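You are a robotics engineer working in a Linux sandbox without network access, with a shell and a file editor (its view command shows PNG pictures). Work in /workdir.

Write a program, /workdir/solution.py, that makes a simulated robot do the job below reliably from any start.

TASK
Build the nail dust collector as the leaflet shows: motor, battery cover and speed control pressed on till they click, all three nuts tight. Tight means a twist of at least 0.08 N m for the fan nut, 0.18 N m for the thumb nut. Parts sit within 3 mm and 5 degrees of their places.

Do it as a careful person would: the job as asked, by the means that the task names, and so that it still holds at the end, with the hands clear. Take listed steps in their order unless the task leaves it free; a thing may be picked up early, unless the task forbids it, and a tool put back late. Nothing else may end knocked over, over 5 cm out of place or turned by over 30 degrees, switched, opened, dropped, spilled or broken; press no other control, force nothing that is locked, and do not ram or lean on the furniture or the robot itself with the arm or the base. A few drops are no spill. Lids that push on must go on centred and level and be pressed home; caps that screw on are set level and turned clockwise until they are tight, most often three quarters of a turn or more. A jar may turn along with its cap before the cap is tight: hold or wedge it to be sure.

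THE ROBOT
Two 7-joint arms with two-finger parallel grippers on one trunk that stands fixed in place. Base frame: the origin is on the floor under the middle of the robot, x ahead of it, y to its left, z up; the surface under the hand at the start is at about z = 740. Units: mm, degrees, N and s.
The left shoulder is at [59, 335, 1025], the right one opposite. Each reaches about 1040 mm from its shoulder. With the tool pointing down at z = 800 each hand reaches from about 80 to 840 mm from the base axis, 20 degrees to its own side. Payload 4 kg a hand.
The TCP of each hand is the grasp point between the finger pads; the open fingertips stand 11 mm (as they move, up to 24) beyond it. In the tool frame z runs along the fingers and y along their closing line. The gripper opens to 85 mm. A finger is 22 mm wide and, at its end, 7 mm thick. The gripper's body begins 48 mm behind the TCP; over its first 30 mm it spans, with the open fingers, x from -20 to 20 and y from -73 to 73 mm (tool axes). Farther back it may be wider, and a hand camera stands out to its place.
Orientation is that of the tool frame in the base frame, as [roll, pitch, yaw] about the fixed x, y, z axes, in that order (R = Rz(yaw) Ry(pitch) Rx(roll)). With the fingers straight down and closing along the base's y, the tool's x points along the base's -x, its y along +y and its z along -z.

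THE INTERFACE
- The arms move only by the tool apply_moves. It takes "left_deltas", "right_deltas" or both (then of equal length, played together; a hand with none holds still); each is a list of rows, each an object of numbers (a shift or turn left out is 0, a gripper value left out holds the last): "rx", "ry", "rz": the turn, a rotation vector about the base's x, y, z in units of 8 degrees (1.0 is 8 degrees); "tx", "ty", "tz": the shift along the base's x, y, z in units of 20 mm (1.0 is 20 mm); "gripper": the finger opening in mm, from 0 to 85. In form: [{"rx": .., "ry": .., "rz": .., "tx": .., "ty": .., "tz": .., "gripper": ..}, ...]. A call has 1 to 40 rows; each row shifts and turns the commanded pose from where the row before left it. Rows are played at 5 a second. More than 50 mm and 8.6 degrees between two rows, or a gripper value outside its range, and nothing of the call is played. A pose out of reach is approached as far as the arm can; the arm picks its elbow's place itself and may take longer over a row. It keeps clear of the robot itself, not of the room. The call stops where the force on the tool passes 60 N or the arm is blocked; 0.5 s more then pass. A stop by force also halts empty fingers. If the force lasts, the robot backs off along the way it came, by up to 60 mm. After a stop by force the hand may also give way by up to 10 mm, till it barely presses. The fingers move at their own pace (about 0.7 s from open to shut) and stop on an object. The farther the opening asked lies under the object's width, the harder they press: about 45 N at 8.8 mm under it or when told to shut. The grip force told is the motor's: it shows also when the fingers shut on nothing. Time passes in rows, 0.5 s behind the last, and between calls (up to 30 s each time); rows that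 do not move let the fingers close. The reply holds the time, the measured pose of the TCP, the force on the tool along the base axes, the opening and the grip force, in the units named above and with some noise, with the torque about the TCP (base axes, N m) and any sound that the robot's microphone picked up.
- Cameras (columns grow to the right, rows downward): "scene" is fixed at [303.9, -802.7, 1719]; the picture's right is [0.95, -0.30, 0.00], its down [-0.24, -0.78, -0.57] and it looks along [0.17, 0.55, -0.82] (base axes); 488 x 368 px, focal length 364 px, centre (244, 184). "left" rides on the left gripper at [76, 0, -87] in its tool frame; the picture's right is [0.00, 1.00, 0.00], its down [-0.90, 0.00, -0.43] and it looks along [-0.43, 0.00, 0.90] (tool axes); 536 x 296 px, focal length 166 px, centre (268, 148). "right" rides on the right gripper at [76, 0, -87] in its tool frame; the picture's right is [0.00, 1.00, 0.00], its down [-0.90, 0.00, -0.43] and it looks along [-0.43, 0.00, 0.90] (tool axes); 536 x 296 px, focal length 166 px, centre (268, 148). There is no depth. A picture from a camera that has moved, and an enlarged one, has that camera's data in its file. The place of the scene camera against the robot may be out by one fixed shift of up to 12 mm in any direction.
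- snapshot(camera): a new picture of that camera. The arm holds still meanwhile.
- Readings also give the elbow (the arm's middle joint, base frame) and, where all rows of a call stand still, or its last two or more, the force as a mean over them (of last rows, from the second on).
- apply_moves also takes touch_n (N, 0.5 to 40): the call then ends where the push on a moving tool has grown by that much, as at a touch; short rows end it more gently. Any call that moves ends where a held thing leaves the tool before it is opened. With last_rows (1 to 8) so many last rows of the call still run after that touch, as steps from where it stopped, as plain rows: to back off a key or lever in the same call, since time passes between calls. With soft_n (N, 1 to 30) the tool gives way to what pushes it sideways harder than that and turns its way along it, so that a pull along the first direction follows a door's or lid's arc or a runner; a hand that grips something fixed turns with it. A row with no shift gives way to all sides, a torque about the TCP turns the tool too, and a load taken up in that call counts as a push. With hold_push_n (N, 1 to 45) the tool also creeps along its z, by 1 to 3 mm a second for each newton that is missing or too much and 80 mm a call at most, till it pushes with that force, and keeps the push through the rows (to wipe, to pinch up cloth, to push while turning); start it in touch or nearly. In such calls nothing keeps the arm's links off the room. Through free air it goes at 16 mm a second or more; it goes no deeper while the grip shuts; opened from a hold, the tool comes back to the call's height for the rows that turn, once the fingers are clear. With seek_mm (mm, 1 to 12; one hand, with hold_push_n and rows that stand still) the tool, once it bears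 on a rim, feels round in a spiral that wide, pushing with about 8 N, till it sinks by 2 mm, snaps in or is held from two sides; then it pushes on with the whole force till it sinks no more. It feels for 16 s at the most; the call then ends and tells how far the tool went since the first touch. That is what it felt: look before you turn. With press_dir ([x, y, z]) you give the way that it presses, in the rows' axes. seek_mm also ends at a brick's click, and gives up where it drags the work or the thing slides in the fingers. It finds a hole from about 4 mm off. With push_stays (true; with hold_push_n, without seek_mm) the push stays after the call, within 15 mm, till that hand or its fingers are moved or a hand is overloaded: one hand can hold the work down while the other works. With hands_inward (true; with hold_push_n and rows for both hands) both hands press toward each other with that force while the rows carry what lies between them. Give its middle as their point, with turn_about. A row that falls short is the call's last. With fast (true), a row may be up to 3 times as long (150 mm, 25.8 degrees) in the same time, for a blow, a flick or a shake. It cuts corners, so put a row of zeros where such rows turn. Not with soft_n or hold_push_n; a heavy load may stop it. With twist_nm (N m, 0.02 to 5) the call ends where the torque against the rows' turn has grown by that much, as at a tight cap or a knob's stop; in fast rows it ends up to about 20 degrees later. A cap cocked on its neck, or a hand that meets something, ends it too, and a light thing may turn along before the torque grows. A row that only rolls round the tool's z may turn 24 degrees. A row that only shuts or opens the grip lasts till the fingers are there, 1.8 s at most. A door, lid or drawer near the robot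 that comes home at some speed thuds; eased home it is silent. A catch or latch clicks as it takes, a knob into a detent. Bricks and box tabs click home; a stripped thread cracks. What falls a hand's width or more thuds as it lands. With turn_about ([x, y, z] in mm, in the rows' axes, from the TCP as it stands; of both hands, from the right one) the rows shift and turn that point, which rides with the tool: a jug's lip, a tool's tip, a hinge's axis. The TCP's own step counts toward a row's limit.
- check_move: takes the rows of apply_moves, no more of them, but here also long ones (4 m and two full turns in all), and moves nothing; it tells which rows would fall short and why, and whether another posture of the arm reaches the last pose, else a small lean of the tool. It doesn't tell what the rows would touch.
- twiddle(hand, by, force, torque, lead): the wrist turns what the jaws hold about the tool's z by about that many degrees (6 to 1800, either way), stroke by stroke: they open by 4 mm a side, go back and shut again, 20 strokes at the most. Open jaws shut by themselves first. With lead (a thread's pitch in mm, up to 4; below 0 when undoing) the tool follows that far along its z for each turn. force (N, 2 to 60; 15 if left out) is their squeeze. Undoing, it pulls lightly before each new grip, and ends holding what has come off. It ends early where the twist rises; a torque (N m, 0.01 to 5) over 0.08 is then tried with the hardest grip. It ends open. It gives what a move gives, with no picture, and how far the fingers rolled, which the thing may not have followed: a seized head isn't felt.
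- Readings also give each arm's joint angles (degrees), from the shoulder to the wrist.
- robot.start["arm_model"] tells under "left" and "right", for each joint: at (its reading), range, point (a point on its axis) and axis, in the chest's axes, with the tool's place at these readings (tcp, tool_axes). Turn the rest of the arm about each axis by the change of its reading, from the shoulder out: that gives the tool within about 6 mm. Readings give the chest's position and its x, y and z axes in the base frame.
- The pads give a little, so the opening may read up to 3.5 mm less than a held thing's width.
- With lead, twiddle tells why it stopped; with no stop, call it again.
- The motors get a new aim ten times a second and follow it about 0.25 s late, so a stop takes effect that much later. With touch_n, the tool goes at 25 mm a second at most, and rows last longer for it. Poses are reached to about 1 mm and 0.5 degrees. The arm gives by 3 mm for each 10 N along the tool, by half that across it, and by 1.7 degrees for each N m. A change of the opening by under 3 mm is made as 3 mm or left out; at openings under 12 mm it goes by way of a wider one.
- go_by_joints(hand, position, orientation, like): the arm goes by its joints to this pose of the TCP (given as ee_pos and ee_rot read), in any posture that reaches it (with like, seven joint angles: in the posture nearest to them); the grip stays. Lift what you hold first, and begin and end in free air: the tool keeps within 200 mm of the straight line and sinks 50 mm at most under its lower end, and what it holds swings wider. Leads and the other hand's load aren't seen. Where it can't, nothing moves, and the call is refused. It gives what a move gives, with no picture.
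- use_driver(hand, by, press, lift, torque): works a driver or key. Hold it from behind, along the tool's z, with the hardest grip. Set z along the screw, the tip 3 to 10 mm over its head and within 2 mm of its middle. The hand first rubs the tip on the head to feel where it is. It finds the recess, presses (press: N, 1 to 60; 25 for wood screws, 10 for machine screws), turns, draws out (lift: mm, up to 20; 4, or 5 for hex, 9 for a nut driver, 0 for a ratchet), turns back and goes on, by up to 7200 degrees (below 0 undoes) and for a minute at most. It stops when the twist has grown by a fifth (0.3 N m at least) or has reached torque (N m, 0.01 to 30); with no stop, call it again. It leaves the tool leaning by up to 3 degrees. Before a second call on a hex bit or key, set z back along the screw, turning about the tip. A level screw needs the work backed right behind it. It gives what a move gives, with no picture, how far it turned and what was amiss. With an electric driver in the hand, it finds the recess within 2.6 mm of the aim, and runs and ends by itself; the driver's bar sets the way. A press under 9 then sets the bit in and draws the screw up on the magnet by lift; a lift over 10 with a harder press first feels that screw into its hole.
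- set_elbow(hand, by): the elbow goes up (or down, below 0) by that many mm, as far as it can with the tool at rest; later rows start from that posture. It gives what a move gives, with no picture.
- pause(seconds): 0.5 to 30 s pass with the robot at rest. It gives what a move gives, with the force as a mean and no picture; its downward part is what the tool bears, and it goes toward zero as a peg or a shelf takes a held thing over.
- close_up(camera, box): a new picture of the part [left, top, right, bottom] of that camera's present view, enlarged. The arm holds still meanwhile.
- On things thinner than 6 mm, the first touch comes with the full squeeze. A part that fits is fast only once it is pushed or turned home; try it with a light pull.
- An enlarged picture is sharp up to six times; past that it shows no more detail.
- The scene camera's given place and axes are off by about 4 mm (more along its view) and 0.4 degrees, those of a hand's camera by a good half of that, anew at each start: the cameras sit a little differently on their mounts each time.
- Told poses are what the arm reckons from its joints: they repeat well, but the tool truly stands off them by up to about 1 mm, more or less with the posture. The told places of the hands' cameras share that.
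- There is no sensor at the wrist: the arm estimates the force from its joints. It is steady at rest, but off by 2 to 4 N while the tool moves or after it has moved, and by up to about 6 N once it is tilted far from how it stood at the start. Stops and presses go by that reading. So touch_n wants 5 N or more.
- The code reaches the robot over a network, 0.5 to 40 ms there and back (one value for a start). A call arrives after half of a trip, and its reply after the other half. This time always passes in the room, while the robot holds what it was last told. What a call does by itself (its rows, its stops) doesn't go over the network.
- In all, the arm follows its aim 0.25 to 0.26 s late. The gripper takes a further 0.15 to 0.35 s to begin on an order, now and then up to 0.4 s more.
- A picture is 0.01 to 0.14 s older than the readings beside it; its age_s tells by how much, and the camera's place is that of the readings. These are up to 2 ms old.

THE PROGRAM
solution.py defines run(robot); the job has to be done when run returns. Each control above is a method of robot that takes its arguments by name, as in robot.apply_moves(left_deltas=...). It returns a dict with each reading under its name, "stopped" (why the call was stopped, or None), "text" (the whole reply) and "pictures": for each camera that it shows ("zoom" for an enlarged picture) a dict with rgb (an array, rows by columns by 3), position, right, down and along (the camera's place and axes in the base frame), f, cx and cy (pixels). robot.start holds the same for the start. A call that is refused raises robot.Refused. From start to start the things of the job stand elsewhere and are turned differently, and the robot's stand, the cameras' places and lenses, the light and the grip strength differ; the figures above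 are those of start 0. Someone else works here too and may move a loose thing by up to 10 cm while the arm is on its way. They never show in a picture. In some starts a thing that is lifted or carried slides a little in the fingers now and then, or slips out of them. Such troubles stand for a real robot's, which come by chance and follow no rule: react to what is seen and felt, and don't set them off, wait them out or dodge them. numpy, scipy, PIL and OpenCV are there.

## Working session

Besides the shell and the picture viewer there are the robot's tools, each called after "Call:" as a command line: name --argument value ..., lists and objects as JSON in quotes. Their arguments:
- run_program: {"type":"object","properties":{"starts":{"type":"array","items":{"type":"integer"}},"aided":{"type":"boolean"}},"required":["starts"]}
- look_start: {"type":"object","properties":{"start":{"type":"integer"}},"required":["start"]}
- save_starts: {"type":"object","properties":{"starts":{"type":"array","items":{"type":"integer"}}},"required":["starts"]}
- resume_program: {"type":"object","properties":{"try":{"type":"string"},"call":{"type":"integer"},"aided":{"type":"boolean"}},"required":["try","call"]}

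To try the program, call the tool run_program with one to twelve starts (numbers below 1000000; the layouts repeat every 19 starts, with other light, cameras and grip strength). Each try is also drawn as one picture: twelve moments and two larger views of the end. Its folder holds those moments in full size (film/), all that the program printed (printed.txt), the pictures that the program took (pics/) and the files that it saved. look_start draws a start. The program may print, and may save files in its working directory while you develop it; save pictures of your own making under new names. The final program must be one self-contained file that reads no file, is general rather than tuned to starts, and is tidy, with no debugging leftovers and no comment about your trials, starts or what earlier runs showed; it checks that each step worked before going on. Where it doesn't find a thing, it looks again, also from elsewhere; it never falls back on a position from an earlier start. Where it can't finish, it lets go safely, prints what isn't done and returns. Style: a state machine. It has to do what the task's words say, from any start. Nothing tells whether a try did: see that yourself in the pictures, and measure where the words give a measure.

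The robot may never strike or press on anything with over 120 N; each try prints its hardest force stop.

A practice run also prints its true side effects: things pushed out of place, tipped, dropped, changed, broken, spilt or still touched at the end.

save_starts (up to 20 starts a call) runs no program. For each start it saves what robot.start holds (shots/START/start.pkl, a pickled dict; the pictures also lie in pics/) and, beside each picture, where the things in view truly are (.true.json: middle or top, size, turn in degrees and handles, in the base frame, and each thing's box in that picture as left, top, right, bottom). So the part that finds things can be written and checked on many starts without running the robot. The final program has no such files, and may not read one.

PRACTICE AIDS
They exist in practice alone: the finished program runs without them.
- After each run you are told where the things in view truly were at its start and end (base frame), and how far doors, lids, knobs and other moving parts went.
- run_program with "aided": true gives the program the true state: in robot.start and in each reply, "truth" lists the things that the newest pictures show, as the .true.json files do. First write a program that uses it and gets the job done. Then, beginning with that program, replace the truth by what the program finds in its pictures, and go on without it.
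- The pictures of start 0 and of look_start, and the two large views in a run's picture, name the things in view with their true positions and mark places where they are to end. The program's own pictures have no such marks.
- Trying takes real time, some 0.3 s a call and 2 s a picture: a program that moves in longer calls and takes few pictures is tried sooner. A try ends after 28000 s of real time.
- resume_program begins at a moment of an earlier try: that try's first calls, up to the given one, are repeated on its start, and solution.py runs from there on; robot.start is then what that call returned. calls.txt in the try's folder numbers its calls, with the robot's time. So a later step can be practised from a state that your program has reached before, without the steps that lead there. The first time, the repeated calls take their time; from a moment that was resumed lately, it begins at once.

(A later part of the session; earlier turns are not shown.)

```bash
cd /workdir && cat src/d_arm.py src/e_plan.py
```

```text
# ----------------------------------------------------------------------------
# One arm
# ----------------------------------------------------------------------------

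class Trouble(Exception):
    """Something did not go as planned; the step has to be taken up anew."""


class Slipped(Trouble):
    """The part has left the fingers."""


class Refusal(Trouble):
    """The robot would not play a move."""


STILL = {"tx": 0.0}
GIVE = 0.5  # how far the hand gives way for each newton that it bears


class Ear:
    """Follows by their sounds whether the catches hold."""

    def __init__(self):
        self.latched = True

    def listen(self, text):
        for row in text.splitlines():
            for word in row.replace(",", " ").split() if row.startswith("heard:") else ():
                self.latched = {"snap": True, "pop": False}.get(word, self.latched)


class Arm:
    """Moves one arm and keeps its readings and its commanded pose."""

    def __init__(self, robot, name, ear):
        self.robot, self.name, self.ear = robot, name, ear
        self.kinematics = Kinematics(robot.start, name)
        self.lens = Lens()
        self.held_width = None
        self.settled = True
        self._read(robot.start)
        self.command = self.pose

    def _read(self, reply):
        def reading(key):
            return reply[f"{self.name}_{key}"]
        self.pose = Pose(reading("ee_pos"), Rotation.from_euler("xyz", reading("ee_rot"), True).as_matrix())
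        self.joints = vec(*reading("joint angles"))
        self.force = float(reading("ft_force")[2])
        self.opening = float(reading("width"))
        self.stopped = str(reply.get("stopped") or "")
        self.text = reply["text"]
        self.ear.listen(self.text)

    def _call(self, control, goal, **arguments):
        try:
            self._read(control(**arguments))
        except self.robot.Refused as refusal:
            raise Refusal(f"a move was refused: {refusal}") from refusal
        self.settled = False
        fell_short = "out of reach" in self.text
        self.command = self.pose if self.stopped or fell_short else goal
        if self.held_width and ("left the tool" in self.stopped or self.opening < self.held_width - 3):
            self.held_width = None
            raise Slipped("the part slipped out of the fingers")
        if "limit" in self.stopped or "blocked" in self.stopped:
            raise Trouble("the hand ran into something")
        if fell_short and norm(self.pose.p - goal.p) > 3:
            raise Trouble("a pose was out of reach")

    def _play(self, rows, goal, **options):
        self._call(self.robot.apply_moves, goal, **{f"{self.name}_deltas": rows}, **options)

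    def line(self, goal, step=35.0, opening=None, touch=None):
        """A straight move of `step` mm a row; True if it ended at a touch."""
        start = self.command
        shift, turn = goal.p - start.p, to_rotvec(goal.R @ start.R.T)
        count = int(np.clip(math.ceil(max(norm(shift) / step, norm(turn) / 6)), 1, 40))
        row = dict(zip(("tx", "ty", "tz", "rx", "ry", "rz"),
                       map(float, [*(shift / count / 20), *(turn / count / 8)])))
        if opening is not None:
            row["gripper"] = float(opening)
        self._play([row] * count, goal, **({"touch_n": touch} if touch else {}))
        if "on the row's line" in self.text:
            part = float((self.pose.p - start.p) @ shift / max(shift @ shift, 1e-9))
            self.command = Pose(start.p + shift * part, from_rotvec(turn * part) @ start.R)
        return bool(self.stopped)

    def lower(self, goal, opening=None):
        """Goes down gently to a pose on the way to which nothing should be met."""
        if self.line(goal, step=5, opening=opening, touch=10):
            raise Trouble("the hand met something on its way down")

    def creep(self, goal):
        """A short way down that also takes out half of what the hand stands off its commanded pose."""
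        self.lower(goal.shifted((self.command.p - self.pose.p) * vec(0.5, 0.5, 0)))

    def jump(self, goal):
        """Goes through free air to the goal, leaning if it has to: by the joints, or else straight."""
        goal = self.kinematics.within_reach(goal)
        if goal is None:
            raise Trouble("a pose was out of reach")
        *between, last = self.kinematics.path(self.joints, self.kinematics.nearest(goal, self.joints))
        try:
            for tool, q in [(self.kinematics.tool(q), q) for q in between] + [(goal, last)]:
                angles = Rotation.from_matrix(tool.R).as_euler("xyz", True)
                self._call(self.robot.go_by_joints, tool, hand=self.name, position=tool.p.tolist(),
                           orientation=angles.tolist(), like=q.tolist())
        except Refusal:
            self.line(goal, step=25)

    def glide(self, goal):
        """Goes straight through free air to the goal, leaning if it has to."""
        self.line(self.kinematics.within_reach(goal) or goal, step=25)

    def rise(self, height):
        """Goes straight up to at least that height."""
        if self.command.p[2] < height - 2:
            self.glide(self.command.at_height(height))

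    def grip(self, opening):
        self.held_width = None
        self._play([{"gripper": float(np.clip(opening, 0, 85))}, STILL], self.command)

    def hold(self, width):
        """Shuts the fingers firmly on a thing of that width."""
        self.grip(width - 10)
        if not max(width - 4.5, 2.5) < self.opening < width + 2.5:
            raise Trouble("the fingers did not close on the part")
        self.held_width = self.opening

    def let_go(self, opening):
        """Takes the load off the hand where it stands and opens the fingers."""
        self.held_width = None
        self.line(self.command.shifted(self.bearing * (self.command.p[2] - self.pose.p[2])))
        self.grip(opening)

    @property
    def bearing(self):
        """The way to drive the hand for a straight push; the arm gives outward under its load."""
        return -UP - 0.33 * rot_z(self.kinematics.azimuth(self.pose.p))[:, 0]

    def push(self, force):
        """Bears straight down with that force for a while."""
        self._play([STILL] * 7, self.command, hold_push_n=force, press_dir=unit(self.bearing).tolist())
        depth = self.command.p[2] - self.pose.p[2] + GIVE * max(self.force, 0.0)
        self.command = self.command.shifted(self.bearing * depth)

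    def roll(self, degrees, sink=0.0, step=24.0, twist=None):
        """Turns clockwise while sinking by that much; returns how far it turned."""
        start, count = self.command, math.ceil(abs(degrees) / step)
        row = {"rz": -degrees / count / 8, "tz": -sink / count / 20}
        goal = Pose(start.p - UP * sink, rot_z(-degrees) @ start.R)
        self._play([row] * count, goal, **({"twist_nm": twist} if twist else {}))
        if not self.stopped:
            return degrees
        return degrees / 2 + wrap(start.yaw - self.pose.yaw - degrees / 2)

    def settle(self):
        """Lets the arm come to rest."""
        if not self.settled:
            self._play([STILL] * 3, self.command)
            self.settled = True

    def picture(self, box):
        self.settle()
        reply = self.robot.close_up(camera=self.name, box=[float(v) for v in box])
        self.ear.listen(reply["text"])
        return reply["pictures"]["zoom"]

    def look(self, points, margin=6.0):
        """An enlarged view of these points and that much around them."""
        self.settle()
        local = (self.pose @ CAMERA).inverse()(points)
        depth = np.maximum(local[:, 2:], 20.0)
        pixels = np.clip(CAMERA_SIZE / 2 + CAMERA_F * local[:, :2] / depth, 0, CAMERA_SIZE)
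        low, high = pixels.min(0), pixels.max(0)
        share = ((high - low + 2 * margin * CAMERA_F / np.median(depth)) / CAMERA_SIZE).max()
        half = CAMERA_SIZE * np.clip(share, 1 / 6, 1) / 2
        middle = np.clip((low + high) / 2, half, CAMERA_SIZE - half)
        picture = self.picture([*(middle - half), *(middle + half)])
        return View(picture, self.lens, self.pose.p, self.opening)

    def overview(self):
        """A sharp view of all that lies beyond the fingers, put together from four."""
        tiles = [[self.picture([x, y, x + 180, y + 99]) for x in (88, 268)] for y in (0, 99)]
        whole = dict(tiles[0][0], rgb=np.vstack([np.hstack([t["rgb"] for t in row]) for row in tiles]))
        return View(whole, self.lens, self.pose.p, self.opening)


# ----------------------------------------------------------------------------
# What is where, and how to move it
# ----------------------------------------------------------------------------

class World:
    """What is known of the things on the table, and how many steps are done."""

    def __init__(self):
        self.known = []
        self.missed = []
        self.shunned = []
        self.lost_at = None
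        self.done = 0
        self.calibrated = False
        self.area = None

    @property
    def step(self):
        return STEPS[self.done]

    @property
    def housing(self):
        return self.first(HOUSING)

    @property
    def loose(self):
        return [thing for thing in self.known if thing.kind.width]

    def first(self, kind):
        return next((thing for thing in self.known if thing.kind is kind), None)

    def things(self, but=None):
        """All that is known, with the parts that are built in."""
        steps = STEPS[:self.done] if self.housing else ()
        built = [Thing(step.kind, self.housing.pose @ step.place) for step in steps]
        return [thing for thing in self.known + built if thing is not but]

    def lacking(self):
        """The kinds of the things that ought to be on the table and are not known, the largest first."""
        parts = [RACK] + [step.kind for step in STEPS[self.done:]] if self.calibrated else []
        wanted = [HOUSING, LEAFLET] + sorted(parts, key=lambda kind: -kind.shape.radius)
        for thing in self.known:
            wanted.remove(thing.kind)
        return wanted

    def lose(self, thing):
        """Notes that a thing is not where it was thought to be."""
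        if thing in self.known:
            self.known.remove(thing)
            self.missed.append(thing)
            self.lost_at = thing.pose.p

    def review(self, view, held=None):
        """Follows up the known things in a new view."""
        for thing in list(self.known):
            now = thing if thing is held else follow(view, thing, self.things(but=thing))
            if now is not thing:
                self.lose(thing)
                self.known += [now] if now else []

    def discover(self, views, least_support):
        """Looks in these views for what is lacking; where a thing was missed, only a sure match counts."""
        for kind in self.lacking():
            doubtful = [thing for thing in self.missed if thing.kind is kind and least_support < SURE]
            found = detect(views, kind, self.things() + doubtful, least_support)
            self.known += [found.thing] if found else []
        if not self.lacking():
            self.lost_at = None

    def free_spots(self, part):
        """Points amid the things' first places, with the room that the part would have there."""
        low, high = self.area.min_bound, self.area.max_bound
        spots = vec(*itertools.product(np.arange(low[0], high[0], 25), np.arange(low[1], high[1], 25)))
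        spots = spots[(spots @ self.area.equations[:, :2].T + self.area.equations[:, 2]).max(1) < -25]
        taken = self.things(but=part) + self.shunned + [t for t in self.missed if t.kind in self.lacking()]
        room = np.linalg.norm(spots[:, None] - np.vstack([t.cloud[:, :2] for t in taken]), axis=2).min(1)
        inside = [t.shape.distance(t.pose.inverse()(level(spots, TABLE + 1))) < 0 for t in taken]
        room[np.any(inside, 0)] = 0
        return spots, room - np.linalg.norm(part.shape.cloud[:, :2], axis=1).max()


class Grasp(Pose):
    """The tool's pose in a part's frame, and the width that the fingers close on."""

    def __init__(self, p, R, width):
        super().__init__(p, R)
        self.width, self.opening = width, round(width + 12)


@dataclass(eq=False)
class Move:
    """One arm takes a part to a goal.

    The goal of a final move is in the housing's frame; any other sets the part
    down where it can be taken better or is out of the way.
    """
    arm: Arm
    part: Thing
    grasp: Grasp
    goal: Pose
    final: bool
    score: float
    placed: bool = False


STROKE = 288.0


def clears_table(tool, opening):
    cloud = hand_shape(round(opening)).cloud
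    return np.all(tool(cloud)[:, 2] > TABLE + np.where(cloud[:, 2] < -40, 10.0, 1.3))


def room_for(arm, tool, opening, things):
    """The gap that the hand has at this pose; under zero if it cannot be there."""
    if not arm.kinematics.reaches(tool) or not clears_table(tool, opening):
        return -math.inf
    return Body(hand_shape(opening), tool).gap(things, 14.0)


def ease(arm, tool):
    """A preference for an elbow that is not folded up and a wrist that is not wound round."""
    q = next(arm.kinematics.postures(tool))
    return -max(q[3] - 115, 0) / 4 - abs(q[4]) / 60 - abs(q[6]) / 100


def upright_grasp(width, tips, spin):
    return Grasp((0, 0, tips + fingertip(width)), tool_down(spin), width)


def leaning_grasp(width, tips, spin, lean, aside, depth):
    """A grasp with the part's axis `depth` up the finger pads and `aside` of their middle."""
    R = tool_down(spin, lean)
    on_pad = vec(-np.sign(lean) * aside, 0, fingertip(width) - depth)
    return Grasp(vec(0, 0, tips + 6) - R @ on_pad, R, width)


def plan_final(world, arm, part, pose):
    """The best move that takes the part from this pose straight to its place, or None."""
    if pose.tilt > 10:
        return None
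    step, kind, things = world.step, part.kind, world.things(but=part)

    def rated(tool, opening, least):
        room = room_for(arm, tool, opening, things)
        return room + ease(arm, tool) if room >= least else -math.inf

    grasps = [upright_grasp(kind.width, kind.tips, spin) for spin in kind.spins]
    take, grasp = max(((rated(pose @ g, g.opening, 2.0), g) for g in grasps), key=lambda pair: pair[0])
    place = world.housing.pose @ step.place
    spins = kind.spins
    if step.screws:
        spins = [arm.kinematics.azimuth(place.p) + STROKE / 2 - (place @ grasp).yaw]
    put, spin = max((rated(place @ upright(0, 0, step.rest, spin) @ grasp, grasp.opening - 6, 0.0), spin)
                    for spin in spins)
    if take + put == -math.inf:
        return None
    return Move(arm, part, grasp, step.place @ upright(0, 0, 0, spin), True, take + put / 4)


def possible_grasps(arm, part, things, to_stand):
    """The grasps that the arm can take, leaning if need be, with their scores, the best first.

    A lying part that is to be stood up is taken with the camera facing its top.
    """
    kind, found = part.kind, []
    alone = [Body(kind.shape, Pose())]
    holds = [(kind.width, kind.tips)] + ([kind.stem] if kind.stem and not to_stand else [])
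    lying = part.pose.tilt > 45
    leans = range(0 if to_stand else -130, 131, 5) if lying else range(-40, 41, 8)
    for hold, spin, lean in itertools.product(holds, kind.spins, leans):
        _, slant, downward = (part.pose.R @ tool_down(spin, lean))[2]
        if abs(slant) > 0.3 or downward > -0.7:
            continue
        for aside, depth in ((0, 9), (3, 7), (6, 5), (0, 5)):
            grasp = leaning_grasp(*hold, spin, lean, aside, depth) if lean else upright_grasp(*hold, spin)
            tool = part.pose @ grasp
            if not all(clears_table(t, grasp.width) for t in [tool] + [grasp.raised(TABLE)] * to_stand):
                continue
            room = room_for(arm, tool, grasp.opening, things)
            if room >= 2.0 and Body(hand_shape(grasp.opening), grasp).gap(alone) > 0.8:
                steepest = max(180 - tool.tilt, abs(lean) * to_stand)
                drawback = steepest / 8 + 10 * abs(slant) + 8 * (hold is kind.stem)
                found.append((room + ease(arm, tool) + depth / 3 - drawback, grasp))
                break
            if room < -6 or not lean:
                break
    return sorted(found, key=lambda pair: -pair[0])


def plan_set_down(world, arm, part, grasps, attitude, onward):
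    """The best move that rests the part in that attitude on a free spot, or None.

    `onward` rates what can be done with it from there, or gives None.
    """
    if not grasps:
        return None
    things, place = world.things(but=part), (world.housing or part).pose.p
    spots, rooms = world.free_spots(part)
    merit = np.minimum(rooms, 70) - 0.05 * (np.linalg.norm(spots - part.pose.p[:2], axis=1)
                                            + np.linalg.norm(spots - place[:2], axis=1))
    moves, tried = [], []
    for index in np.argsort(-merit):
        if rooms[index] < 5 or any(norm(spots[index] - spot) < 40 for spot in tried):
            continue
        tried.append(spots[index])
        options = []
        for (score, grasp), yaw in itertools.product(grasps[:4], range(0, 360, 30)):
            goal = upright(*spots[index], 0, yaw) @ attitude
            room = room_for(arm, goal @ grasp, grasp.opening, things)
            if room >= 6.0 and arm.kinematics.reaches((goal @ grasp).raised(70)):
                options.append(Move(arm, part, grasp, goal, False, score + room + ease(arm, goal @ grasp)))
        best = max(options, key=lambda move: move.score, default=None)
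        prospect = onward(best.goal) if best else None
        if prospect is not None:
            best.score += prospect + merit[index] / 10
            moves.append(best)
        if len(moves) == 3:
            break
    return max(moves, key=lambda move: move.score, default=None)


def plan_standing(world, arms, arm, part):
    """Stands the part where a final move can start."""
    def onward(pose):
        moves = [plan_final(world, other, part, pose) for other in arms]
        return max((move.score for move in moves if move), default=None)

    grasps = possible_grasps(arm, part, world.things(but=part), True)
    return plan_set_down(world, arm, part, grasps, upright(0, 0, TABLE), onward)


def plan_shifting(world, arms, arm, part):
    """Brings a lying part out to where it can be stood up."""
    def onward(pose):
        grasps = [possible_grasps(other, Thing(part.kind, pose), things, True) for other in arms]
        return max((found[0][0] for found in grasps if found), default=None)

    things = world.things(but=part)
    attitude = Pose(UP * part.pose.p[2], part.pose.R)
    return plan_set_down(world, arm, part, possible_grasps(arm, part, things, False), attitude, onward)


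def plan_clearing(world, arms, arm, part):
    """Takes a neighbour that is in the way of the part to a free spot."""
    def onward(pose):
        return 0.0 if norm(pose.p - part.pose.p) > 170 else None

    for other in sorted(world.loose, key=lambda thing: norm(thing.pose.p - part.pose.p))[1:4]:
        rest = [thing for thing in world.things(but=part) if thing is not other]
        if any(possible_grasps(any_arm, part, rest, False) for any_arm in arms):
            grasps = possible_grasps(arm, other, world.things(but=other), True)
            move = plan_set_down(world, arm, other, grasps, upright(0, 0, TABLE), onward)
            if move:
                return move
    return None


def plan_move(world, arms, last_arm):
    """The next move for the present step, or None."""
    pairs = [(arm, part) for part in world.loose if part.kind is world.step.kind for arm in arms]
    for plan in (lambda arm, part: plan_final(world, arm, part, part.pose),
                 functools.partial(plan_standing, world, arms),
                 functools.partial(plan_shifting, world, arms),
                 functools.partial(plan_clearing, world, arms)):
        moves = [move for move in itertools.starmap(plan, pairs) if move]
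        if moves:
            return max(moves, key=lambda move: move.score + 2 * (move.arm is last_arm))
    return None
```

```bash
cd /workdir; cat src/dev_job.py src/dev_shim.py src/dev_truth.py; ls runs | sed 's/_start.*//' | uniq -c | tail -14
```

```text
# ---- dev: logging of the job ----
import traceback, os
_fit, _calibrate = fit, calibrate
def _truth_near(view, kind, pose):
    c = [t for t in getattr(view, 'truth', []) if NAMES.get(t['name']) is kind]
    mid = pose(kind.shape.cloud.max(0) / 2 + kind.shape.cloud.min(0) / 2)
    return min(c, key=lambda t: norm(vec(*t['centre']) - mid), default=None), mid
def fit(views, body, others, play, frame=None):
    f = _fit(views, body, others, play, frame)
    if DEV.get('quiet'): return f
    kind = getattr(body, 'kind', None); ref = frame or body.pose
    d = ref.inverse() @ f.pose @ body.pose.inverse() @ ref
    t, mid = _truth_near(views[0], kind, f.pose) if kind else (None, None)
    log('  FIT', 'inhand' if frame else '', kind.name if kind else '?', 'v%d' % views[0].n, 'sup %.2f seen %.2f' % (f.support, f.seen), 'd', d.p.round(2).tolist(), to_rotvec(d.R).round(1).tolist(), 'at', f.pose.p, 'yaw %.1f' % f.pose.yaw,
        ('| truth-fit %s tilt %s yaw %s z %s' % ((vec(*t['centre']) - mid).round(1).tolist(), t['tilt'], t['yaw'], t['foot_top_z'])) if t else '')
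    with open('fits.pks', 'ab') as o:
        pickle.dump(dict(n=views[0].n, kind=kind.name, pose=(body.pose.p, body.pose.R), play=play, frame=None if frame is None else (frame.p, frame.R), out=(f.pose.p, f.pose.R), support=f.support, seen=f.seen, tag=DEV['tag'],
                         others=[(x.kind.name, x.pose.p, x.pose.R) for x in others]), o)
    return f
def calibrate(views, housing, others):
    DEV['quiet'] = True; f = _calibrate(views, housing, others); DEV['quiet'] = False
    d = CAMERA.inverse() @ views[0].lens.mount
    log('  CALIB sup %.2f' % f.support, f.pose.p, 'yaw %.2f' % f.pose.yaw, 'mount', d.p.round(2).tolist(), to_rotvec(d.R).round(2).tolist()); return f
def _wrap_state(name):
    fn = getattr(Job, name)
    def state(self):
        DEV['tag'] = '%s %d' % (name, self.world.done); DEV['job'] = self
        log('==', name.upper(), self.world.done, STEPS[self.world.done].kind.name if self.world.done < len(STEPS) else '')
        if DEV['clock'] > DEV.get('limit', 3000) and name != 'finish': self.reason = 'dev time limit'; return State.FINISH
        if self.world.done >= DEV.get('stop_after', 99) and name == 'plan': return State.FINISH
        t0 = _time.process_time()
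        try: out = fn(self)
        except Trouble as e:
            log('!! TROUBLE', type(e).__name__, e); raise
        if name == 'plan' and self.move:
            m = self.move; log('  MOVE', m.arm.name, m.part.kind.name, 'final' if m.final else 'to %s' % m.goal.p, 'from', m.part.pose.p, 'lean %.0f > %.0f' % (180 - (m.part.pose @ m.grasp).tilt, 180 - (m.goal @ m.grasp).tilt), 'w', m.grasp.width, 'cpu %.1f' % (_time.process_time() - t0))
        return out
    setattr(Job, name, state)
for _s in State:
    if _s is not State.END: _wrap_state(_s.name.lower())
def _logged(name):
    fn = getattr(World, name)
    def logged(self, views, arg=None):
        before = list(self.known); t0 = _time.process_time(); DEV['quiet'] = True
        V = views if isinstance(views, list) else [views]; lack = self.lacking()
        if name == 'review' or lack:
            with open('stock.pks', 'ab') as o:
                pickle.dump(dict(what=name, views=[v.n for v in V], done=self.done, known=[(x.kind.name, x.pose.p, x.pose.R) for x in self.known], arg=self.known.index(arg) if isinstance(arg, Thing) else arg, tag=DEV['tag']), o)
        fn(self, views, arg); DEV['quiet'] = False
        def told(t):
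            tr, mid = None, None
            c = [_truth_near(v, t.kind, t.pose) for v in V]; c = [(norm((vec(*a['centre']) - m)[:2]), a['tilt']) for a, m in c if a]
            return '%s(%.0f,%.0f,t%.0f|%s)' % (t.kind.name, *t.pose.p[:2], t.pose.tilt, 'e%.0f t%d' % min(c) if c else '-')
        gone, new = [told(t) for t in before if t not in self.known], [told(t) for t in self.known if t not in before]
        if name == 'review' or lack:
            log('  ' + name.upper(), '' if name == 'review' else arg, ['v%d' % v.n for v in V], *(['GONE'] + gone if gone else []), *(['NEW'] + new if new else []), *(['LACK'] + [k.name for k in self.lacking()] if self.lacking() else []), 'cpu %.1f' % (_time.process_time() - t0))
    setattr(World, name, logged)
_logged('review'); _logged('discover')
_has_slid = Job.has_slid
def _logged_slid(self):
    first = self.first_seat; seats = []; fn = self.seat_in_hand
    self.seat_in_hand = lambda x: seats.append(fn(x)) or seats[-1]
    try: out = _has_slid(self)
    finally: del self.seat_in_hand
    d = seats[0] @ first.inverse()
    log('  SLIDE', self.move.part.kind.name, out, d.p.round(2).tolist(), to_rotvec(d.R).round(1).tolist()); return out
Job.has_slid = _logged_slid
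def run(robot):
    job = Job(Proxy(robot))
    try: job.run()
    except Exception:
        log(traceback.format_exc()); print(traceback.format_exc()[-600:])
    log('END', job.world.done)


# ---- dev shim ----
import pickle, time as _time
np.set_printoptions(precision=1, suppress=True, linewidth=200)
DEV = dict(tag='', truth={}, clock=0.0, calls=0, shots=0, last_truth=None)
def log(*a):
    with open('log.txt', 'a') as f: print('%6.1f' % DEV['clock'], *a, file=f)
class Proxy:
    def __init__(s, robot):
        s._r = robot; s.start = robot.start; s.Refused = robot.Refused
    def __getattr__(s, name):
        fn = getattr(s._r, name)
        def call(**kw):
            DEV['calls'] += 1
            try: o = fn(**kw)
            except s._r.Refused as e:
                log('   #%d' % DEV['calls'], name, 'REFUSED', str(e)[:300]); raise
            if 'truth' in o and name in ('close_up', 'snapshot'): DEV['last_truth'] = o['truth']; DEV.setdefault('recent', []).extend(o['truth'])
            if 'clock' in o: DEV['clock'] = o['clock']
            if name in ('close_up', 'snapshot'): return o
            h = kw.get('hand') or ('left' if 'left_deltas' in kw else 'right')
            rows = kw.get(h + '_deltas')
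            d = ''
            if rows:
                t = [sum(r.get(k, 0) for r in rows) * u for k, u in (('tx', 20), ('ty', 20), ('tz', 20), ('rz', 8))]
                d = '%dr d(%.1f %.1f %.1f rz%.0f)' % (len(rows), *t) + (' g%.0f' % rows[0]['gripper'] if 'gripper' in rows[0] else '')
            opt = {k: v for k, v in kw.items() if 'deltas' not in k and k not in ('hand', 'position', 'orientation', 'like')}
            heard = [l for l in o['text'].splitlines() if l.startswith('heard')]
            R = Rotation.from_euler('xyz', o[h + '_ee_rot'], True).as_matrix()
            log('   #%d' % DEV['calls'], h[0], name[:5], d, opt or '', '->', np.array(o[h + '_ee_pos']), 'yaw %.1f ln %.1f' % (heading(R[:, 0]), 180 - Pose(R=R).tilt), 'F', np.array(o[h + '_ft_force']), 'Mz %.2f' % o[h + '_wrist_torque'][2],
                'w %.1f/%.0f' % (o[h + '_width'], o[h + '_finger_force']), ('q' + str(np.round(o[h + '_joint angles']).astype(int))) if name != 'apply_moves' else '', 'STOP:' + str(o['stopped'])[:70] if o.get('stopped') else '', *heard,
                'REACH' if 'out of reach' in o['text'] else '')
            return o
        return call
_view_init = View.__init__
def _recording_init(self, picture, lens, position, opening):
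    _view_init(self, picture, lens, position, opening)
    truth = list({(t['name'], tuple(t['centre'])): t for t in DEV.pop('recent', [])}.values())
    self.truth = truth
    hand = getattr(lens, 'hand', '')
    pic = dict(picture); pic['rgb'] = cv2.imencode('.png', np.asarray(pic['rgb']))[1].tobytes()
    with open('shots.pks', 'ab') as f:
        pickle.dump(dict(hand=hand, tag=DEV['tag'], pic=pic, pos=np.array(position), width=opening, truth=truth, mount=(lens.mount.p, lens.mount.R), call=DEV['calls'], n=DEV['shots'], extra=DEV.get('extra')), f)
    self.n = DEV['shots']; DEV['shots'] += 1
View.__init__ = _recording_init
_arm_init = Arm.__init__
def _named_init(self, robot, name, ear):
    _arm_init(self, robot, name, ear); self.lens.hand = name
Arm.__init__ = _named_init
NAMES={'collector housing':HOUSING,'battery rack':RACK,'fan motor':MOTOR,'fan wheel':FAN,'fan nut':FAN_NUT,'battery':BATTERY,'battery cover':COVER,'speed control':KNOB,'pleated filter':FILTER,'top grille':GRILLE,'thumb nut':THUMB_NUT,'wrist pad':PAD}
def true_pose(t):
    k=NAMES[t['name']]; c=vec(*t['centre']); z=t['foot_top_z'][0]
    if k is HOUSING: return Pose(vec(c[0],c[1],TABLE)+rot_z(t['yaw']+90)@vec(25,35,0),rot_z(t['yaw']+90))
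    if k in (MOTOR,BATTERY) and t['tilt']>60:
        R=rot_z(t['yaw'])@rot_y(90); return Pose(vec(c[0],c[1],TABLE+k.width/2)-R[:,2]*t['size'][2]/2,R)
    return upright(c[0],c[1],z,t['yaw']+(90 if k is COVER else 0))
      1 014
      1 015
      1 016
      1 017
      1 018
      1 019
      6 020
      5 021
      8 022
      6 023
      1 024
      1 025
      8 026
     10 027
```

```bash
cd /workdir && grep -H "slipped" runs/02[0-9]_start*/log.txt runs/01[5-9]_start*/log.txt 2>/dev/null | cut -c1-150 | head -70
```

```text
runs/023_start6/log.txt: 138.2 !! TROUBLE Slipped the part slipped out of the fingers
runs/023_start6/log.txt: 601.4 !! TROUBLE Slipped the part slipped out of the fingers
runs/023_start6/log.txt: 765.8 !! TROUBLE Slipped the part slipped out of the fingers
runs/026_start11/log.txt: 805.4 !! TROUBLE Slipped the part slipped out of the fingers
runs/026_start2/log.txt: 492.2 !! TROUBLE Slipped the part slipped out of the fingers
runs/026_start4/log.txt: 143.3 !! TROUBLE Slipped the part slipped out of the fingers
runs/026_start6/log.txt: 833.8 !! TROUBLE Slipped the part slipped out of the fingers
runs/026_start6/log.txt:1286.9 !! TROUBLE Slipped the part slipped out of the fingers
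runs/027_start0/log.txt: 467.9 !! TROUBLE Slipped the part slipped out of the fingers
runs/027_start0/log.txt: 467.9 !! TROUBLE the part slipped out of the fingers
runs/027_start13/log.txt: 343.6 !! TROUBLE Slipped the part slipped out of the fingers
runs/027_start13/log.txt: 343.6 !! TROUBLE the part slipped out of the fingers
runs/027_start15/log.txt: 928.4 !! TROUBLE Slipped the part slipped out of the fingers
runs/027_start15/log.txt: 928.4 !! TROUBLE the part slipped out of the fingers
runs/027_start15/log.txt: 947.7 !! TROUBLE Slipped the part slipped out of the fingers
runs/027_start15/log.txt: 947.7 !! TROUBLE the part slipped out of the fingers
runs/027_start15/log.txt: 965.0 !! TROUBLE Slipped the part slipped out of the fingers
runs/027_start15/log.txt: 965.0 !! TROUBLE the part slipped out of the fingers
runs/027_start3/log.txt: 140.5 !! TROUBLE Slipped the part slipped out of the fingers
runs/027_start3/log.txt: 140.5 !! TROUBLE the part slipped out of the fingers
runs/027_start3/log.txt: 176.5 !! TROUBLE Slipped the part slipped out of the fingers
runs/027_start3/log.txt: 176.5 !! TROUBLE the part slipped out of the fingers
runs/027_start8/log.txt: 165.2 !! TROUBLE Slipped the part slipped out of the fingers
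runs/027_start8/log.txt: 165.2 !! TROUBLE the part slipped out of the fingers
```

```bash
cd /workdir && for f in runs/023_start6 runs/026_start11 runs/026_start2 runs/026_start4 runs/026_start6 runs/027_start0 runs/027_start13 runs/027_start15 runs/027_start3 runs/027_start8; do echo "## $f"; awk '/== /{st=$0} /  MOVE /{mv=$0} /#[0-9]+/{p2=p1; p1=$0} /TROUBLE Slipped/{print substr(st,1,50) " |" substr(mv,9,90); print "     " substr(p2,1,130); print "     " substr(p1,1,200)}' $f/log.txt; done; grep -H "SLIDE.*True" runs/02[3-7]*/log.txt | cut -c1-140
```

```text
## runs/023_start6
 128.1 == GRASP 0 fan motor | MOVE left fan motor to [445.  98. 740.] from [451.7 121.9 758. ] lean 45 > 45 w 36 cpu 4.
      136.7    #56 l apply 3r d(0.0 0.0 0.0 rz0)  -> [431.4 104.  766.8] yaw -138.2 ln 45.0 F [ 1.1 -2.2  3.2] Mz 0.53 w 36.0/35   
      138.2    #58 l apply 4r d(0.0 0.0 39.7 rz0)  -> [431.3 104.7 806.3] yaw -138.2 ln 45.0 F [2.5 1.2 2.1] Mz 0.20 w 26.5/0  STOP:stopped in row 4 (left hand): the held thing left the tool; the comman 
 598.6 == CARRY 4 battery | MOVE right battery final from [ 431.2 -164.1  740. ] lean 0 > 0 w 18 cpu 0.5
      600.1    #388 r apply 5r d(0.0 0.0 110.9 rz0)  -> [ 432.1 -164.6  946.2] yaw 29.6 ln 0.2 F [-0.2  0.   0.6] Mz -0.28 w 18.1/39   
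      601.4    #389 r go_by   -> [ 470.7 -163.2  949.3] yaw 24.0 ln 0.1 F [1.7 0.8 1.2] Mz -0.07 w 7.1/0 q[22 24  0 95  0 61  2] STOP:stopped (right hand): the held thing left the tool; the commanded pose 
 756.9 == GRASP 5 battery | MOVE right battery final from [370.  -2. 740.] lean 0 > 0 w 18 cpu 0.3
      764.4    #505 r apply 3r d(0.0 0.0 0.0 rz0)  -> [371.3  -1.7 814.9] yaw 44.9 ln 0.1 F [0.8 0.3 1.1] Mz -0.17 w 18.1/39   
      765.8    #507 r apply 2r d(0.0 0.0 20.3 rz0)  -> [370.7  -1.9 835.3] yaw 44.9 ln 0.1 F [-0.3  0.2 -2.2] Mz -0.27 w 6.9/0  STOP:stopped in row 2 (right hand): the held thing left the tool; the comma 
## runs/026_start11
 802.1 == CARRY 9 filter | MOVE right filter final from [ 528.2 -201.2  740. ] lean 0 > 0 w 6 cpu 0.0
      803.7    #490 r apply 5r d(0.0 0.0 114.4 rz0)  -> [ 527.8 -201.5  910.5] yaw 96.3 ln 0.1 F [ 1.   0.8 -2.4] Mz -0.23 w 6.0/35   
      805.4    #491 r go_by   -> [578.2 -83.5 913.5] yaw 93.0 ln 0.4 F [-1.1  1.6 -1.1] Mz 0.03 w 0.0/30 q[25 42 -1 69  0 69 68] STOP:stopped (right hand): the held thing left the tool; the commanded pose 
## runs/026_start2
 491.0 == CARRY 4 battery | MOVE left battery final from [616.4 142.8 740. ] lean 0 > 0 w 18 cpu 0.6
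      491.0    #280 l apply 2r d(0.0 0.0 20.3 rz0)  -> [618.  143.  834.7] yaw -15.6 ln 0.2 F [-0.1 -0.8 -0.1] Mz -0.16 w 18.0/39   
      492.2    #281 l apply 5r d(0.0 0.0 111.8 rz0)  -> [617.6 143.6 902.5] yaw -15.6 ln 0.2 F [ 0.2 -1.1  1. ] Mz 0.03 w 8.8/0  STOP:stopped in row 4 (left hand): the held thing left the tool; the comman 
## runs/026_start4
 137.1 == CARRY 0 fan motor | MOVE left fan motor to [527.6  48.3 758. ] from [778.2 -32.9 758. ] lean 29 > 29 w 36 cpu
      141.0    #60 l go_by   -> [648.2  11.  896. ] yaw 19.3 ln 21.9 F [-0.1  1.2 -1.2] Mz -0.01 w 35.6/33 q[ 18  62  -4  36 -18  87 -3
      143.3    #61 l go_by   -> [550.9  41.3 893.5] yaw -16.1 ln 27.3 F [ 0.5 -0.3 -0.9] Mz 0.02 w 26.4/0 q[ 20  59  -2  44 -16  98  -8] STOP:stopped (left hand): the held thing left the tool; the commande
## runs/026_start6
 822.0 == GRASP 9 filter | MOVE right filter final from [ 358.6 -333.   740. ] lean 0 > 0 w 6 cpu 0.0
      832.8    #530 r apply 3r d(0.0 0.0 0.0 rz0)  -> [ 359.5 -333.4  779. ] yaw -3.8 ln 0.3 F [-0.8  1.9  1.3] Mz -0.08 w 6.0/40   
      833.8    #532 r apply 2r d(0.0 0.0 16.9 rz0)  -> [ 359.5 -333.2  795.4] yaw -3.8 ln 0.3 F [-0.5 -0.3 -1.6] Mz -0.42 w 0.0/15   
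1283.3 == CARRY 13 wrist pad | MOVE right wrist pad final from [ 428.2 -497.5  740. ] lean 0 > 0 w 42 cpu 0.0
     1284.8    #802 r apply 5r d(0.0 0.0 118.3 rz0)  -> [ 427.4 -497.6  917.8] yaw 38.4 ln 0.1 F [ 1.  -0.6  0.2] Mz -0.11 w 40.0/41   
     1286.9    #803 r go_by   -> [ 512.9 -302.6  918.7] yaw 64.1 ln 0.2 F [0.6 2.1 0.8] Mz -0.06 w 32.1/0 q[ 3 27 -1 96  1 57 60] STOP:stopped (right hand): the held thing left the tool; the commanded pose
## runs/027_start0
 456.5 == GRASP 5 battery |
      466.7    #242 r apply 3r d(0.0 0.0 0.0 rz0)  -> [ 705.2 -245.6  814.4] yaw -0.3 ln 0.2 F [1.5 1.  1.2] Mz -0.07 w 18.1/36   
      467.9    #244 r apply 2r d(0.0 0.0 20.3 rz0)  -> [ 706.1 -245.3  834.7] yaw -0.3 ln 0.2 F [-0.3  0.  -0.8] Mz -0.25 w 8.4/0  STOP:stopped in row 2 (right hand): the held thing left the tool; the comm
## runs/027_start13
 332.2 == GRASP 3 battery |
      342.5    #168 r apply 3r d(0.0 0.0 0.0 rz0)  -> [677.5  -8.8 814.5] yaw 29.7 ln 0.1 F [ 0.6  1.8 -0.3] Mz 0.07 w 17.7/28   
      343.6    #170 r apply 2r d(0.0 0.0 20.3 rz0)  -> [677.   -8.5 834.5] yaw 29.7 ln 0.1 F [ 0.3  0.9 -1. ] Mz -0.06 w 8.0/0  STOP:stopped in row 2 (right hand): the held thing left the tool; the comma 
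## runs/027_start15
 916.4 == GRASP 10 grille |
      927.4    #534 l apply 3r d(0.0 0.0 0.0 rz0)  -> [606.7 391.8 768.8] yaw -0.3 ln 0.1 F [ 0.4 -1.   0.5] Mz -0.08 w 6.0/46   
      928.4    #536 l apply 2r d(0.0 0.0 18.1 rz0)  -> [606.4 391.7 786.8] yaw -0.3 ln 0.1 F [ 0.3  0.4 -0.7] Mz 0.00 w 0.0/2   
 946.5 == CARRY 10 grille |
      946.5    #550 l apply 2r d(0.0 0.0 18.1 rz0)  -> [604.5 391.7 788.2] yaw -0.3 ln 0.1 F [ 0.7  0.6 -1.4] Mz -0.08 w 6.0/46   
      947.7    #551 l apply 5r d(0.0 0.0 114.3 rz0)  -> [603.6 391.6 876.5] yaw -0.3 ln 0.1 F [-0.9 -0.6  0. ] Mz -0.21 w 0.0/39  STOP:stopped in row 4 (left hand): the held thing left the tool; the comman
 963.6 == CARRY 10 grille |
      963.6    #564 l apply 2r d(0.0 0.0 18.2 rz0)  -> [604.5 392.9 787. ] yaw -0.3 ln 0.2 F [ 0.  -0.8 -2.6] Mz 0.11 w 6.0/47   
      965.0    #565 l apply 5r d(0.0 0.0 114.3 rz0)  -> [604.  392.8 901.7] yaw -0.3 ln 0.1 F [-0.4 -0.3  0.7] Mz -0.25 w 0.0/39  STOP:stopped in row 5 (left hand): the held thing left the tool; the comman
## runs/027_start3
 139.8 == CARRY 0 fan motor |
      139.8    #60 l apply 3r d(0.0 0.0 33.4 rz0)  -> [317.7 -49.7 805.3] yaw -30.9 ln 0.0 F [ 0.5 -0.6 -2. ] Mz -0.04 w 36.0/0   
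      140.5    #61 l apply 4r d(0.0 0.0 92.0 rz0)  -> [318.3 -50.  835.8] yaw -30.9 ln 0.1 F [ 1.3 -0.7 -0.4] Mz 0.10 w 26.4/0  STOP:stopped in row 2 (left hand): the held thing left the tool; the comman 
 173.3 == CARRY 0 fan motor |
      174.6    #79 l apply 4r d(0.0 0.0 85.9 rz0)  -> [350.7 -11.4 899.1] yaw -28.5 ln 17.8 F [-2.5 -0.3 -2.6] Mz -0.08 w 35.2/31   
      176.5    #80 l go_by   -> [382.5 159.5 899.9] yaw 8.8 ln 17.3 F [-1.  -0.6 -1.3] Mz 0.16 w 26.4/0 q[ 32  29   0  99   5  68 -42] STOP:stopped (left hand): the held thing left the tool; the commanded 
## runs/027_start8
 163.9 == CARRY 0 fan motor |
      163.9    #71 l apply 3r d(0.0 0.0 33.4 rz0)  -> [325.2  -7.3 805.1] yaw -1.3 ln 0.1 F [-1.  -0.5 -1.4] Mz -0.02 w 35.6/47   
      165.2    #72 l apply 4r d(0.0 0.0 92.0 rz0)  -> [324.8  -7.3 897.6] yaw -1.3 ln 0.1 F [-0.3 -1.  -1.2] Mz -0.10 w 26.4/0  STOP:stopped in row 4 (left hand): the held thing left the tool; the comman 
runs/023_start10/log.txt: 144.3   SLIDE fan motor True [3.88, -0.33, -4.87] [0.0, -10.8, -0.0]
runs/023_start2/log.txt: 143.2   SLIDE fan motor True [4.06, 0.03, -5.72] [-0.0, -11.2, 0.0]
runs/023_start6/log.txt: 238.5   SLIDE fan motor True [3.91, -0.03, -5.41] [0.0, -10.8, 0.0]
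runs/023_start6/log.txt: 900.1   SLIDE speed control True [-2.58, 0.08, 0.44] [-0.0, 6.1, 0.0]
runs/026_start4/log.txt: 640.1   SLIDE battery cover True [0.52, -0.05, 3.06] [-0.0, 0.1, -0.0]
runs/026_start4/log.txt: 863.8   SLIDE filter True [0.44, -0.14, 3.18] [0.0, -0.2, 0.0]
runs/026_start4/log.txt: 917.8   SLIDE filter True [0.53, -0.13, 3.08] [0.0, -0.3, 0.0]
runs/026_start6/log.txt: 606.5   SLIDE battery cover True [0.42, -0.04, 3.12] [-0.0, 0.3, -0.0]
runs/026_start6/log.txt: 751.0   SLIDE filter True [0.06, -0.06, 6.86] [-0.0, 0.4, 0.0]
```

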